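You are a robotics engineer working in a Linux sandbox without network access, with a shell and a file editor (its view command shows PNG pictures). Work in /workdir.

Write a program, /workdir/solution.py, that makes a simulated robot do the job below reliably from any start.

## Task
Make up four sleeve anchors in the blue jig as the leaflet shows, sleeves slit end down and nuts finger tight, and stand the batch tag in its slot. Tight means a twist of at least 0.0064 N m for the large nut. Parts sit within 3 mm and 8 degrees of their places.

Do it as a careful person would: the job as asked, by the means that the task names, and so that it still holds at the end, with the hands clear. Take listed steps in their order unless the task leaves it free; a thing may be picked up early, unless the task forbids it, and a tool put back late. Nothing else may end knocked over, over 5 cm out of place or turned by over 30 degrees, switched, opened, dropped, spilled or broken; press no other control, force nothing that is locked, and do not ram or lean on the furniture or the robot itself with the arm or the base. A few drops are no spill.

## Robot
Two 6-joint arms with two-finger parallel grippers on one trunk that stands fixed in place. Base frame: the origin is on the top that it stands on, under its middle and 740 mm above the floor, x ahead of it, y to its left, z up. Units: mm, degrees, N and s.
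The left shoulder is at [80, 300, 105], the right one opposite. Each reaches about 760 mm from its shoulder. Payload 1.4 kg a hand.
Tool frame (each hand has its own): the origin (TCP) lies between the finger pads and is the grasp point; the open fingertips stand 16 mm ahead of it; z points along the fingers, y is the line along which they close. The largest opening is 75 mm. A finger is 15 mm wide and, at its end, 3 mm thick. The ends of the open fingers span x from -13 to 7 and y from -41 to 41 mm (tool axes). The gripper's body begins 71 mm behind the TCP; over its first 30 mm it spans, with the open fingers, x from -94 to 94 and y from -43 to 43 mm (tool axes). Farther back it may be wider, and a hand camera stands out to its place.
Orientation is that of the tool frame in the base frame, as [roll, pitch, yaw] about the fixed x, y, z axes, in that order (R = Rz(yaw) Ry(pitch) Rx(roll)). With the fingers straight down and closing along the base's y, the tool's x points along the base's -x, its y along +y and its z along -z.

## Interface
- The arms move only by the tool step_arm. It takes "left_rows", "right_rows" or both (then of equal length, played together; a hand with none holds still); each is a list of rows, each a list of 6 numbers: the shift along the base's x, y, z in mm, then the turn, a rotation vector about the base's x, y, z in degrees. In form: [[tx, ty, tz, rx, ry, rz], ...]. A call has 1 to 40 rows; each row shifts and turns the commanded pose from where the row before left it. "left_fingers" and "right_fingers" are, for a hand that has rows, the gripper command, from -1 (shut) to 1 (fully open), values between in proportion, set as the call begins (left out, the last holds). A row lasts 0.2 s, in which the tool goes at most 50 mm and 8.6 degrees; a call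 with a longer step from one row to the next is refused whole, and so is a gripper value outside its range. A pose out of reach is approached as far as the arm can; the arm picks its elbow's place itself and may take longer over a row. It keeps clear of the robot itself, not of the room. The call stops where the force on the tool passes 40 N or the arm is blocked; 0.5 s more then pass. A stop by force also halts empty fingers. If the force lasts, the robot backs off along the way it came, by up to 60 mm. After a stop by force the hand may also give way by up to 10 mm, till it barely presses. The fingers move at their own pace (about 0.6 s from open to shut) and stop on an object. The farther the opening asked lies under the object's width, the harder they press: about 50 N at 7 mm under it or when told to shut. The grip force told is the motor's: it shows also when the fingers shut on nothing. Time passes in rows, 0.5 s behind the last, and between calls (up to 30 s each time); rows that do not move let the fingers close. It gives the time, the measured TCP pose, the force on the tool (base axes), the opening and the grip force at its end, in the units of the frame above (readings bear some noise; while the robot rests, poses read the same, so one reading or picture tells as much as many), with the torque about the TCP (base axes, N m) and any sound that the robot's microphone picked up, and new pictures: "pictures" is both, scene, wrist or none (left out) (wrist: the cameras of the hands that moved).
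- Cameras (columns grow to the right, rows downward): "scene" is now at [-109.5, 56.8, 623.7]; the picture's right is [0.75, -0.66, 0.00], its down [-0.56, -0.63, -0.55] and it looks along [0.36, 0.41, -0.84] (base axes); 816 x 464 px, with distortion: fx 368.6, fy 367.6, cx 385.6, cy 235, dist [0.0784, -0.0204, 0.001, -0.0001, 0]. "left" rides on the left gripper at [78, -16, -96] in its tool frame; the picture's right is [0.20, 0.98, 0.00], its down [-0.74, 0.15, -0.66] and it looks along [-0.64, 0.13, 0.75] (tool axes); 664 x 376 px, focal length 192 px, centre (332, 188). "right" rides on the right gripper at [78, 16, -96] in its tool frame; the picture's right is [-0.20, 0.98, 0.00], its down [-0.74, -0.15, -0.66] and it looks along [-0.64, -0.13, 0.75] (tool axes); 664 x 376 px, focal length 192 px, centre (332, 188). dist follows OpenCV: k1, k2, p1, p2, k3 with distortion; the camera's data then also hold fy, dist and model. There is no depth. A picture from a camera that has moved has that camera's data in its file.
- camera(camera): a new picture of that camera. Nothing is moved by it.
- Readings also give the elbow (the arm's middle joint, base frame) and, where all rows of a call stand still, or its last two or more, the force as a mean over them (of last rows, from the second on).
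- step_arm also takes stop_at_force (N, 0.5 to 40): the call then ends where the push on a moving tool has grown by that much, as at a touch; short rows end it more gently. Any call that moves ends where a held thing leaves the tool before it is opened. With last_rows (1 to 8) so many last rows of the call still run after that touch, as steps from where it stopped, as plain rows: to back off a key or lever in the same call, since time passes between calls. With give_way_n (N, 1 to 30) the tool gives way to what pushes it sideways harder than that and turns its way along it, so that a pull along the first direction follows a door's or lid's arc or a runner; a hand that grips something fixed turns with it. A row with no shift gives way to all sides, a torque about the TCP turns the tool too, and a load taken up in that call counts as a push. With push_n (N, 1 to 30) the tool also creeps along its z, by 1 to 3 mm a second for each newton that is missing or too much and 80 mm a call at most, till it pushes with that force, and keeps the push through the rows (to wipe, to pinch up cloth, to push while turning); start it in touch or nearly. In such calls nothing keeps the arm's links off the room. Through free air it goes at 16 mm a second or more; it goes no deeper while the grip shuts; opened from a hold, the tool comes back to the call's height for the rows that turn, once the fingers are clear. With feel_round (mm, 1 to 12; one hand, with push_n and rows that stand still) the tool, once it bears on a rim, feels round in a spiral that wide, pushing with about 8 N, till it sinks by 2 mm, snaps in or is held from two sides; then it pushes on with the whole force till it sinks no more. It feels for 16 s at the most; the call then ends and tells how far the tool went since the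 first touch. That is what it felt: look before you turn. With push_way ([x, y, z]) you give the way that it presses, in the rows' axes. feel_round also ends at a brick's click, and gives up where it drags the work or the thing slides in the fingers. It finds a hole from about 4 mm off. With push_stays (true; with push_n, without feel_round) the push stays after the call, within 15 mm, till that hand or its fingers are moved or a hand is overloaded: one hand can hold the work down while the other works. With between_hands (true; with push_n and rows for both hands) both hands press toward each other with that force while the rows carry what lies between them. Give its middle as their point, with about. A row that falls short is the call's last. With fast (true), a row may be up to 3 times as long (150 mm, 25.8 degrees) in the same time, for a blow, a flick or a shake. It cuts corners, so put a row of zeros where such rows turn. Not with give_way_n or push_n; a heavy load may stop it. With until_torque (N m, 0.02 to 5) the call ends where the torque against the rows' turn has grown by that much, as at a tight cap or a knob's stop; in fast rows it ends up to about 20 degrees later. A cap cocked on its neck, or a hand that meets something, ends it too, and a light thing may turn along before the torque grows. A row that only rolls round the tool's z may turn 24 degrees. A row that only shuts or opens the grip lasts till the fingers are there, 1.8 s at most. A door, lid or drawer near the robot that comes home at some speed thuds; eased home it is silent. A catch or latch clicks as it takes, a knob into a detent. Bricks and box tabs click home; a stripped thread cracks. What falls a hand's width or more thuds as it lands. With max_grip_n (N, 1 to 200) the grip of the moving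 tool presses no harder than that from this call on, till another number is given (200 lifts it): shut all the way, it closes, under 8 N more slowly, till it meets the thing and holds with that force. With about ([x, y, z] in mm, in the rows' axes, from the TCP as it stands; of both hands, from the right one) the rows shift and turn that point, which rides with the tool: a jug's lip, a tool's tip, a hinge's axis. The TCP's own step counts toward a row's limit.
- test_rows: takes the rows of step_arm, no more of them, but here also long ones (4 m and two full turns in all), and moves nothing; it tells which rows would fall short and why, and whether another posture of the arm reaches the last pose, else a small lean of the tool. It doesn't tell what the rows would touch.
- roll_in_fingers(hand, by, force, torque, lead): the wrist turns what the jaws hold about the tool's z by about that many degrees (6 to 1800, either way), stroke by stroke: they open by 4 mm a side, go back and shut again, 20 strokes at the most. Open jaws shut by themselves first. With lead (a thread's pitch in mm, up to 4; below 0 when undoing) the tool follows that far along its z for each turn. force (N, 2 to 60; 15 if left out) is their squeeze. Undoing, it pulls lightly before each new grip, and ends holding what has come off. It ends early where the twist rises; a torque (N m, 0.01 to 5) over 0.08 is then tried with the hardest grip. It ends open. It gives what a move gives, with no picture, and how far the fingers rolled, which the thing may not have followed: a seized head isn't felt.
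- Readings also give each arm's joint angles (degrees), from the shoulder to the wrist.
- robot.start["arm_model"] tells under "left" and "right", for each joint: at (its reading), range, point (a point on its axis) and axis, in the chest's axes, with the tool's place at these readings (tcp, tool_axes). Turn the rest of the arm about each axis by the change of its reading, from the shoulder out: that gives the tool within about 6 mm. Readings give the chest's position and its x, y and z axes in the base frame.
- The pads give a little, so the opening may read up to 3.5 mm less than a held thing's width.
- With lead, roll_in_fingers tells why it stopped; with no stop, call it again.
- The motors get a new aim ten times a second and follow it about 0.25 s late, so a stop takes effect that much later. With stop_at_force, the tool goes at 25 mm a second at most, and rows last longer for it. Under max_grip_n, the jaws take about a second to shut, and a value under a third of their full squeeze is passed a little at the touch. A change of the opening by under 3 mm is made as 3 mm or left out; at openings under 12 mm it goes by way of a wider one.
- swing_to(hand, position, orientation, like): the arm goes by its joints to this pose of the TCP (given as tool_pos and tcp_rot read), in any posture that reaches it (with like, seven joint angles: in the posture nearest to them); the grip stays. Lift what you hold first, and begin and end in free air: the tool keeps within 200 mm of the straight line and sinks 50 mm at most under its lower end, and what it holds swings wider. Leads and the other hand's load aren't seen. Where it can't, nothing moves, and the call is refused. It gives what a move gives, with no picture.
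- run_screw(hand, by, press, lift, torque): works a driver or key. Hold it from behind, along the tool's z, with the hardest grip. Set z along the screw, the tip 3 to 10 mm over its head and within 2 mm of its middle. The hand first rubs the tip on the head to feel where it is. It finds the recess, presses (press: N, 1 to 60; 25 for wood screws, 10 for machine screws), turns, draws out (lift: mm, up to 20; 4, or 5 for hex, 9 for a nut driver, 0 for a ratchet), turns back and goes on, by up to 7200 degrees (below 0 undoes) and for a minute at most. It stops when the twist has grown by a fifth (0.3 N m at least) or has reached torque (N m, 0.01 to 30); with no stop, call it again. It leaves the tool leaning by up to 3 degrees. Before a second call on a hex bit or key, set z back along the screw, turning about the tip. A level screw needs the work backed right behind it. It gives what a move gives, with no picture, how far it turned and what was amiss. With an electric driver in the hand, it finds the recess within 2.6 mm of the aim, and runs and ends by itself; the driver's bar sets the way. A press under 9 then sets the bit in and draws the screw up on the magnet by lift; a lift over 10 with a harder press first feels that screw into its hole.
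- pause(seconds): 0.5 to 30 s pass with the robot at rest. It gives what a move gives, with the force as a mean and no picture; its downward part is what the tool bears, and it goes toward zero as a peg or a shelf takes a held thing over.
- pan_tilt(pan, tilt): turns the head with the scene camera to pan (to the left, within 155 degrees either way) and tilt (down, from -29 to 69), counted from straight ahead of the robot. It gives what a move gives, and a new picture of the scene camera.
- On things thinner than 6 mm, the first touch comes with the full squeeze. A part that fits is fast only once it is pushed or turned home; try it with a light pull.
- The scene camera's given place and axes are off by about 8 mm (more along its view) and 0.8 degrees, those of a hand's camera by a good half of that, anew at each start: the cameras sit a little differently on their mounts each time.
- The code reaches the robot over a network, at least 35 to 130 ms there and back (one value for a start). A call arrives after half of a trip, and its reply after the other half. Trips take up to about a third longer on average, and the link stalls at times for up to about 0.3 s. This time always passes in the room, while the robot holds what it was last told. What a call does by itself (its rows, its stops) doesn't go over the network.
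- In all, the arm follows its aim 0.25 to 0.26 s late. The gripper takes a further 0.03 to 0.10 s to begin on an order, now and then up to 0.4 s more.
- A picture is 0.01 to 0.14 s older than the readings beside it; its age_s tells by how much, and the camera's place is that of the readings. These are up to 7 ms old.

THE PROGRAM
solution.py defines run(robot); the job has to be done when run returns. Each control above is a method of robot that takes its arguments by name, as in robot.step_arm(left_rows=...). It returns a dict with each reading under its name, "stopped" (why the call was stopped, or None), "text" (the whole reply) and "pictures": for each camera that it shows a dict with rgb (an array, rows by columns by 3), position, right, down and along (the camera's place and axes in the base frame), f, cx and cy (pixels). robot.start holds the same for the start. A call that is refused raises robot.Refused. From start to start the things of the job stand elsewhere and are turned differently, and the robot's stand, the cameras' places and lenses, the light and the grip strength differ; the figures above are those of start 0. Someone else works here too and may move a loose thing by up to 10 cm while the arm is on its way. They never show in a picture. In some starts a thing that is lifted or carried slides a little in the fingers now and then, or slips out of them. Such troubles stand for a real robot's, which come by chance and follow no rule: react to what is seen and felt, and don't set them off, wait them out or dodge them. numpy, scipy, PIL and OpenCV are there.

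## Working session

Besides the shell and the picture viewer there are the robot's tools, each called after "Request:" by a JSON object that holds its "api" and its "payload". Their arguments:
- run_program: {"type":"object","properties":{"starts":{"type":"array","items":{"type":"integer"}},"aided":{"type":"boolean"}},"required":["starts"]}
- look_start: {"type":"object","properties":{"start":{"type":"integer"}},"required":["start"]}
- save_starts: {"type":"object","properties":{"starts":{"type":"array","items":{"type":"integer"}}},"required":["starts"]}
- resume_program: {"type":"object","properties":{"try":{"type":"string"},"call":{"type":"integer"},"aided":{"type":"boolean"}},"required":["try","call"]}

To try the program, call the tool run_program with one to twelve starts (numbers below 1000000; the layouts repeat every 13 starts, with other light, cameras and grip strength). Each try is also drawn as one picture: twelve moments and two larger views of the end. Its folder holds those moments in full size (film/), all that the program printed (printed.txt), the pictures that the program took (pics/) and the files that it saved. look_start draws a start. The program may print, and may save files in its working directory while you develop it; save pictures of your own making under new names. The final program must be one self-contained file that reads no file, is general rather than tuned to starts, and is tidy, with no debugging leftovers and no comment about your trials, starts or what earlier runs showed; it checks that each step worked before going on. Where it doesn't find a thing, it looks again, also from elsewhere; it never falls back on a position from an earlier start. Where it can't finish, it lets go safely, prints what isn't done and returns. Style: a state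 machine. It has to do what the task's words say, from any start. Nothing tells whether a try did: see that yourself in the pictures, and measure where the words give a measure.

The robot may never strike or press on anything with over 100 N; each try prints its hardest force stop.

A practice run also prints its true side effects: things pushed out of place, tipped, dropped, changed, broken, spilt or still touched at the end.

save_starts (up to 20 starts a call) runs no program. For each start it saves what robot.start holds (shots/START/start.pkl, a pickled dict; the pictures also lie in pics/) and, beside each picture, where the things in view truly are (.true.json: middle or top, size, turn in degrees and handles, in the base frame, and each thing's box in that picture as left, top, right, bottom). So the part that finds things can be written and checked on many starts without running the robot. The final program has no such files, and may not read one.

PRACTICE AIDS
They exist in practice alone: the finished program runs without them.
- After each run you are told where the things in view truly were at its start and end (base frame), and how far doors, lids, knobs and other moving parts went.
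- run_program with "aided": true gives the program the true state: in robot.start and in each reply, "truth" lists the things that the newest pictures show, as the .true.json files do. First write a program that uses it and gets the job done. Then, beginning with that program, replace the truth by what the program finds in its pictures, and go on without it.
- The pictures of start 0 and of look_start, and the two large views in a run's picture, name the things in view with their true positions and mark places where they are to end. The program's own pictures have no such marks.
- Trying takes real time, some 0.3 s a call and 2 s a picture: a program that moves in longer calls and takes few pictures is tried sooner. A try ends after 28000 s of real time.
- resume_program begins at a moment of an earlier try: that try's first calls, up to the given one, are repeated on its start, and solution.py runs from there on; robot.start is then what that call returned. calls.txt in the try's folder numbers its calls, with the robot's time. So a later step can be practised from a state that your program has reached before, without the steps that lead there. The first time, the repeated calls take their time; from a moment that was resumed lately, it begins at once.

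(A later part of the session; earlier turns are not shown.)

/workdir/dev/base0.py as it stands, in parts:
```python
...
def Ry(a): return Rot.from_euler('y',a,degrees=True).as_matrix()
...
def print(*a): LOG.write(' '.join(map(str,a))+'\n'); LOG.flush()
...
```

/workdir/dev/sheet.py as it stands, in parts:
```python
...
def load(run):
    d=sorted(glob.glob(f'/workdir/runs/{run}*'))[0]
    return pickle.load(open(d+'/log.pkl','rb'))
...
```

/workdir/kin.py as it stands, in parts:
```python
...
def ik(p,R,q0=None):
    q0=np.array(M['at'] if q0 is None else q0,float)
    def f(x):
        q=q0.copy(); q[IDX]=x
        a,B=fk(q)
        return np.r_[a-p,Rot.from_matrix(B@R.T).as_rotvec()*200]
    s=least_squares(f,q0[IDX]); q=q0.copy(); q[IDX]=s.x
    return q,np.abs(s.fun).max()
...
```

View /workdir/tmp/a.png

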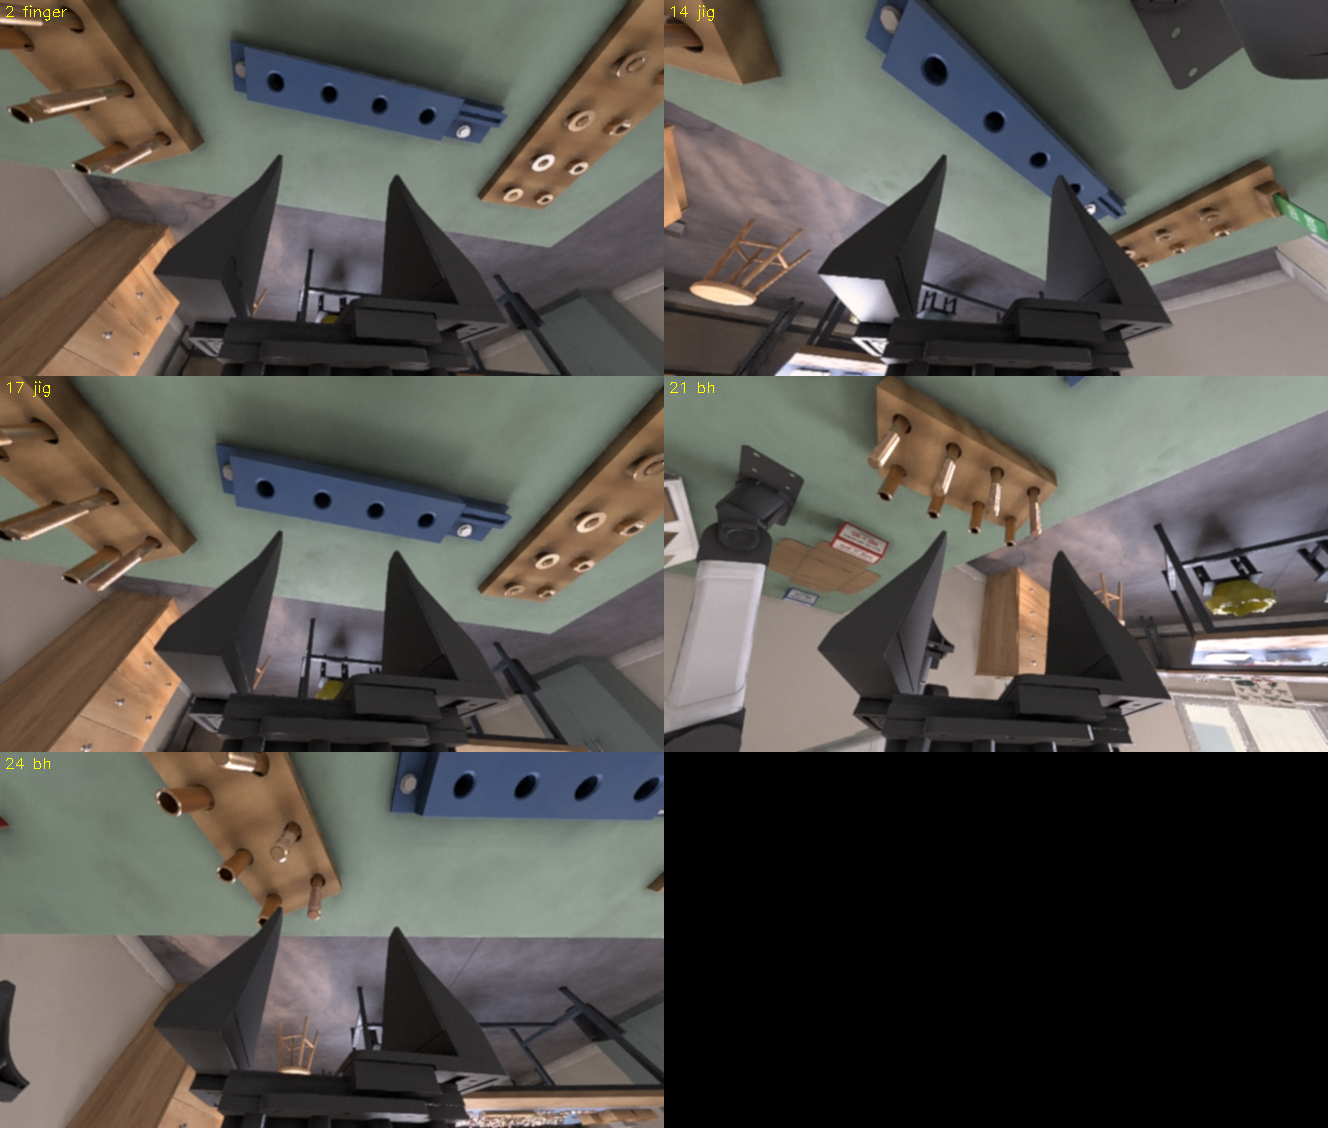

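```bash
cd /workdir; cat dev/e1.py dev/e2.py dev/an2.py; ls runs/00[3-6]*; cat dev/e3.py
```

```text
def run(robot):
    A=Arm(robot); T0=time.time()
    try:
        W=dict(pictures='wrist')
        A.go(polar(260,0,160),ori(polar(260,0,160)),'up')
        # jig
        for r,a,z,tilt,roll in [(180,0,160,0,0),(150,0,110,0,0),(150,0,70,0,0),(200,0,70,0,0),(160,-30,70,0,0),(160,30,70,0,0),(200,45,70,0,-45),(200,50,70,0,40),(190,20,80,0,100),(190,-10,80,0,-100),(130,0,70,20,0),(180,0,200,20,0)]:
            p=polar(r,a,z); A.go(p,ori(p,tilt,roll),'jig',**W)
        # bolt holder
        for r,a,z,tilt,roll in [(260,-55,200,20,0),(300,-55,160,0,0),(260,-70,160,0,0),(300,-40,160,0,0),(330,-55,155,0,90),(330,-55,155,0,-90),(220,-55,160,10,0)]:
            p=polar(r,a,z); A.go(p,ori(p,tilt,roll),'bh',**W)
        A.go(polar(190,-45,160),ori(polar(190,-45,160),10),'x')
        A.go(polar(190,-45,70),ori(polar(190,-45,70),10),'bh',**W)
        A.go(polar(190,-45,160),ori(polar(190,-45,160),10),'x')
        for r,a,z,tilt,roll in [(300,65,160,0,0),(300,65,100,0,0),(300,55,60,0,0),(290,68,60,0,0),(340,60,60,0,0),(300,80,110,0,0),(300,88,110,0,60),(300,70,110,0,-80)]:
            p=polar(r,a,z); A.go(p,ori(p,tilt,roll),'nh',**W)
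    finally:
        A.save(); print(time.time()-T0)
def run(robot):
    A=Arm(robot)
    try:
        p=polar(165,10,130); R=ori(p)
        A.go(p,R,'up')
        for ax in range(3):
            d=np.eye(3)[ax]
            for k in list(range(1,9))+list(range(7,-9,-1))+list(range(-7,1)):
                A.go(p+d*k,R,f'ax{ax}',settle=1)
        for k in range(3):
            A.take(robot.pause(seconds=2),'pause')
        rng=np.random.default_rng(0)
        for k in range(12):
            q=p+rng.uniform(-10,10,3)
            A.go(q,R,'pre')
            seq=[np.array([1,1,1.])*a for a in [6,-5,4,-3,2,-1.3,0.7,0]] if k%2 else [np.array([1,1,-1.])*a for a in [6,-5,4,-3,2,-1.3,0.7,0]]
            rows=[];last=np.zeros(3)
            for s in seq: rows+= [[*map(float,s-last),0,0,0],[0]*6]; last=s
            A.take(robot.step_arm(left_rows=rows),'dither')
    finally:
        A.save()
import sys; sys.path[:0]=['dev','.']
from sheet import *; import kin
from scipy.spatial.transform import Rotation as Rot
np.set_printoptions(precision=2,suppress=True,linewidth=200)
L=load(sys.argv[1]); 
C=[];Q=[];E=[]
for d in L[1:]:
    p=np.array(d['left_tool_pos']); R=Rot.from_euler('xyz',d['left_tcp_rot'],degrees=True).as_matrix()
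    C.append(kin.ik(*d['cmd'])[0][kin.IDX]); Q.append(kin.ik(p,R)[0][kin.IDX]); E.append(p-d['cmd'][0])
    if d['tag'] in('pre','dither','pause'): print(d['tag'],E[-1],Q[-1]-C[-1])
C,Q,E=map(np.array,(C,Q,E))
sheet([plot([C[:100,j],Q[:100,j]],f'J{j+1}') for j in range(4)]+[plot(E[:100].T,'E'),plot((Q-C)[:100].T,'dq')],'tmp/a.png')
runs/003_start0:
calls.txt
film
film.png
log.pkl
pics
printed.txt
solution.py

runs/004_start1:
calls.txt
film
film.png
log.pkl
pics
printed.txt
solution.py

runs/005_start1:
calls.txt
film
film.png
log.pkl
pics
printed.txt
solution.py

runs/006_start1:
calls.txt
film
film.png
log.pkl
pics
printed.txt
solution.py
def run(robot):
    A=Arm(robot); T0=time.time()
    try:
        W=dict(pictures='wrist')
        def G(r,a,z,tilt=0,roll=0,tag='',**kw):
            p=polar(r,a,z); return A.go(p,ori(p,tilt,roll),tag,**kw)
        G(260,0,165)
        for f in (1,.6,.2,-.2,-.6,-1):
            G(180,0,160,-3,0,'finger',left_fingers=f,settle=5,**W)
        G(180,0,160,left_fingers=1)
        for r,a,z,tilt,roll in [(170,0,160,0,-50),(170,0,160,0,50),(160,20,140,0,0),(160,-20,140,0,0),(160,0,100,0,0),(160,0,100,0,30),(160,0,100,0,-30),(200,0,130,0,0),(150,0,130,0,0),(190,0,190,15,0),(170,0,150,-8,0)]:
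            G(r,a,z,tilt,roll,'jig',**W)
        G(220,0,170)
        for r,a,z,tilt,roll in [(260,-50,200,20,0),(300,-50,160,0,0),(260,-65,160,0,0),(300,-40,160,0,30),(320,-50,155,0,-40),(370,-50,190,20,0)]:
            G(r,a,z,tilt,roll,'bh',**W)
        G(220,-40,170); G(220,40,170)
        for r,a,z,tilt,roll in [(280,65,160,0,0),(300,65,110,0,0),(300,75,110,0,40),(300,60,110,0,-40),(360,60,110,0,0),(300,70,140,20,0)]:
            G(r,a,z,tilt,roll,'nh',**W)
    finally:
        A.save(); print(time.time()-T0)
```

```bash
cd /workdir; python3 dev/an2.py 006 | head -40
```

```text
pause [-0.79  0.05 -2.4 ] [-0.05  0.18  0.48 -0.26  0.   -0.05]
pause [-0.69  0.15 -2.4 ] [-0.07  0.21  0.46 -0.27  0.   -0.07]
pause [-0.69  0.15 -2.3 ] [-0.07  0.21  0.44 -0.25  0.   -0.07]
pre [0.47 1.35 1.58] [-0.4  -0.13 -0.31  0.14 -0.1  -0.5 ]
dither [-0.03 -0.55 -1.22] [ 0.08  0.35  0.08 -0.03 -0.11 -0.02]
pre [ 0.58 -1.32 -3.26] [ 0.42  0.56  0.44 -0.4   0.02  0.42]
dither [ 1.08  1.18 -0.46] [-0.26  0.46 -0.2  -0.07  0.01 -0.26]
pre [-1.53  1.26  0.73] [-0.39  0.01 -0.12  0.41  0.01 -0.49]
dither [ 0.47  1.66 -0.67] [-0.39  0.45 -0.13 -0.01  0.01 -0.49]
pre [-0.09  0.83  2.35] [-0.2  -0.18 -0.43  0.4  -0.01 -0.3 ]
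dither [-1.19  0.83 -1.25] [-0.27  0.15  0.23  0.01  0.01 -0.27]
pre [-0.74  3.28 -2.29] [-0.97  0.55  0.22 -0.07 -0.12 -1.07]
dither [-0.54 -0.12 -0.69] [-0.05  0.14  0.1   0.05 -0.11 -0.15]
pre [ 0.59 -0.92 -0.03] [ 0.29  0.36 -0.21  0.14  0.01  0.29]
dither [-0.11  0.48 -0.63] [-0.11  0.27 -0.    0.03  0.01 -0.21]
pre [0.11 1.29 1.23] [-0.41  0.17 -0.39  0.32 -0.1  -0.51]
dither [ 0.71  0.29 -0.17] [-0.11  0.26 -0.14 -0.03 -0.1  -0.21]
pre [-0.68 -0.86 -3.34] [ 0.21  0.33  0.63 -0.36  0.01  0.21]
dither [-0.38 -0.16 -1.14] [ 0.01  0.27  0.14 -0.    0.01  0.11]
pre [-0.8   1.17 -1.54] [-0.41 -0.25  0.52 -0.37 -0.1  -0.51]
dither [-0.8  -1.23 -1.04] [ 0.25  0.31  0.11  0.18 -0.11  0.05]
pre [-1.61 -1.06  1.79] [ 0.2  -0.28 -0.17  0.55  0.    0.2 ]
dither [-0.41  0.44 -1.11] [-0.11  0.1   0.21 -0.11  0.   -0.21]
pre [0.14 1.07 0.3 ] [-0.34  0.53 -0.39  0.35 -0.1  -0.44]
dither [-0.46 -0.53 -0.9 ] [ 0.04  0.25  0.08  0.06 -0.11  0.04]
pre [-1.12 -2.26 -1.8 ] [ 0.47 -0.06  0.51 -0.15 -0.1   0.47]
dither [-0.52  0.34 -0.3 ] [-0.17  0.18 -0.01  0.14 -0.1  -0.27]
```

View /workdir/tmp/a.png

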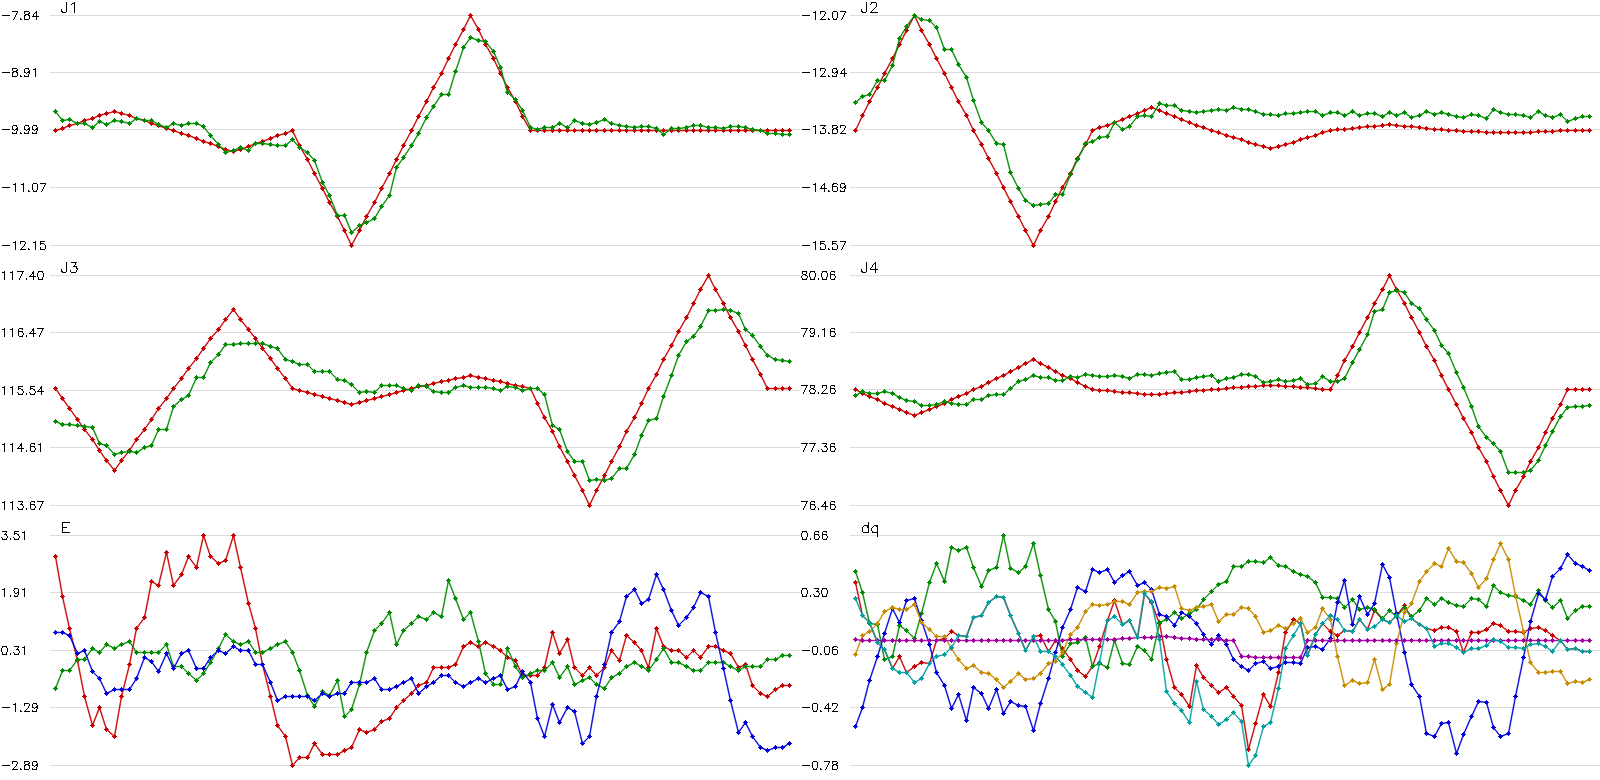

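```bash
cd /workdir; df -h . | tail -1; du -sh runs; ls runs/007_start0/pics | head -8; head -12 runs/007_start0/calls.txt | cut -c1-160; python3 - <<'E'
import sys; sys.path[:0]=['dev','.']
from sheet import *
L=load('007_start0'); print(L[8]['text']); print(L[8]['truth'][:2])
import kin
from scipy.spatial.transform import Rotation as Rot
Rz=lambda a:Rot.from_euler('z',a,degrees=True).as_matrix(); Ry=lambda a:Rot.from_euler('y',a,degrees=True).as_matrix()
M=kin.M
def ok(r,z,tilt,yaw,m=2):
    q,e=kin.ik(np.array([60+r,300,z]),Rz(yaw)@Ry(-tilt)@kin.DOWN)
    return e<.5 and all(M['range'][i][0]+m<=q[i]<=M['range'][i][1]-m for i in kin.IDX)
for tilt,yaw in ((0,0),(10,0),(15,35),(20,0),(20,35),(28,0),(28,35),(35,0),(35,50)):
    print(tilt,yaw,[max([z for z in range(20,330,10) if ok(r,z,tilt,yaw)] or [0]) for r in (154,176,220,260,300,350,400,450,500)])
E
```

```text
/dev/vda        252G  1.7G   80G   3% /
314M	runs
000_left.json
000_left.png
000_right.json
000_right.png
000_scene.json
000_scene.png
002_left.json
002_left.png
1 1.8 s step_arm
2 4.2 s step_arm
3 6.2 s step_arm
4 8.1 s step_arm
5 10.1 s step_arm
6 12.1 s step_arm
7 14.0 s step_arm
8 15.2 s step_arm
9 17.8 s step_arm
10 21.7 s step_arm
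11 23.7 s step_arm
12 26.1 s step_arm
time: 15.2
left_tool_pos: [240.4, 300.2, 161.4]
left_tcp_rot: [180.0, -0.3, 179.9]
left_ft_force: [1.0, -0.9, 1.3]
left_mean force: [1.76, -0.1, 1.4]
left_wrist_torque: [0.0, 0.01, 0.02]
left_gripper_width: 74.8
left_finger_force: 0.1
left_joint angles: [0.0, -9.6, 0.0, 105.1, 84.8, 90.0, -0.1]
left_elbow: [35.9, 300.1, 365.0]
right_tool_pos: [396.2, -295.4, 125.9]
right_tcp_rot: [179.7, -1.0, -180.0]
right_ft_force: [0.2, -0.1, 1.2]
right_mean force: [0.16, -0.21, 0.04]
right_wrist_torque: [0.01, 0.0, -0.01]
right_gripper_width: 75.0
right_finger_force: 0.1
right_joint angles: [0.5, 25.4, 0.0, 73.4, 82.2, 89.7, 0.6]
right_elbow: [193.0, -299.0, 344.0]
left joints allow a turn about the tool's z of: [110.0, -110.0]
chest position: [0.2, 0.1, 105.0]
chest axes: [[1.0, 0.0, 0.0], [0.0, 1.0, 0.0], [0.0, 0.0, 1.0]]
head pan, tilt: [48.4, 56.7]
[{'name': 'long anchor bolt', 'centre': [305.0, 93.0, 58.0], 'size': [16.0, 16.0, 100.0], 'yaw': 114.0, 'tilt': 0, 'foot_top_z': [8.0, 108.0]}, {'name': 'long slit sleeve', 'centre': [329.0, 38.0, 46.0], 'size': [16.0, 16.0, 76.0], 'yaw': 124.0, 'tilt': 0, 'foot_top_z': [8.0, 84.0]}]
0 0 [160, 160, 170, 160, 160, 130, 100, 40, 0]
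10 0 [180, 190, 200, 200, 200, 190, 160, 120, 40]
15 35 [190, 200, 210, 210, 210, 200, 180, 140, 80]
20 0 [220, 230, 240, 250, 250, 240, 220, 190, 130]
20 35 [200, 210, 220, 230, 230, 220, 200, 170, 110]
28 0 [250, 260, 280, 280, 290, 280, 260, 230, 190]
28 35 [210, 230, 250, 260, 260, 260, 240, 210, 160]
35 0 [270, 290, 310, 320, 320, 310, 300, 270, 230]
35 50 [180, 200, 230, 250, 260, 250, 240, 220, 170]
```

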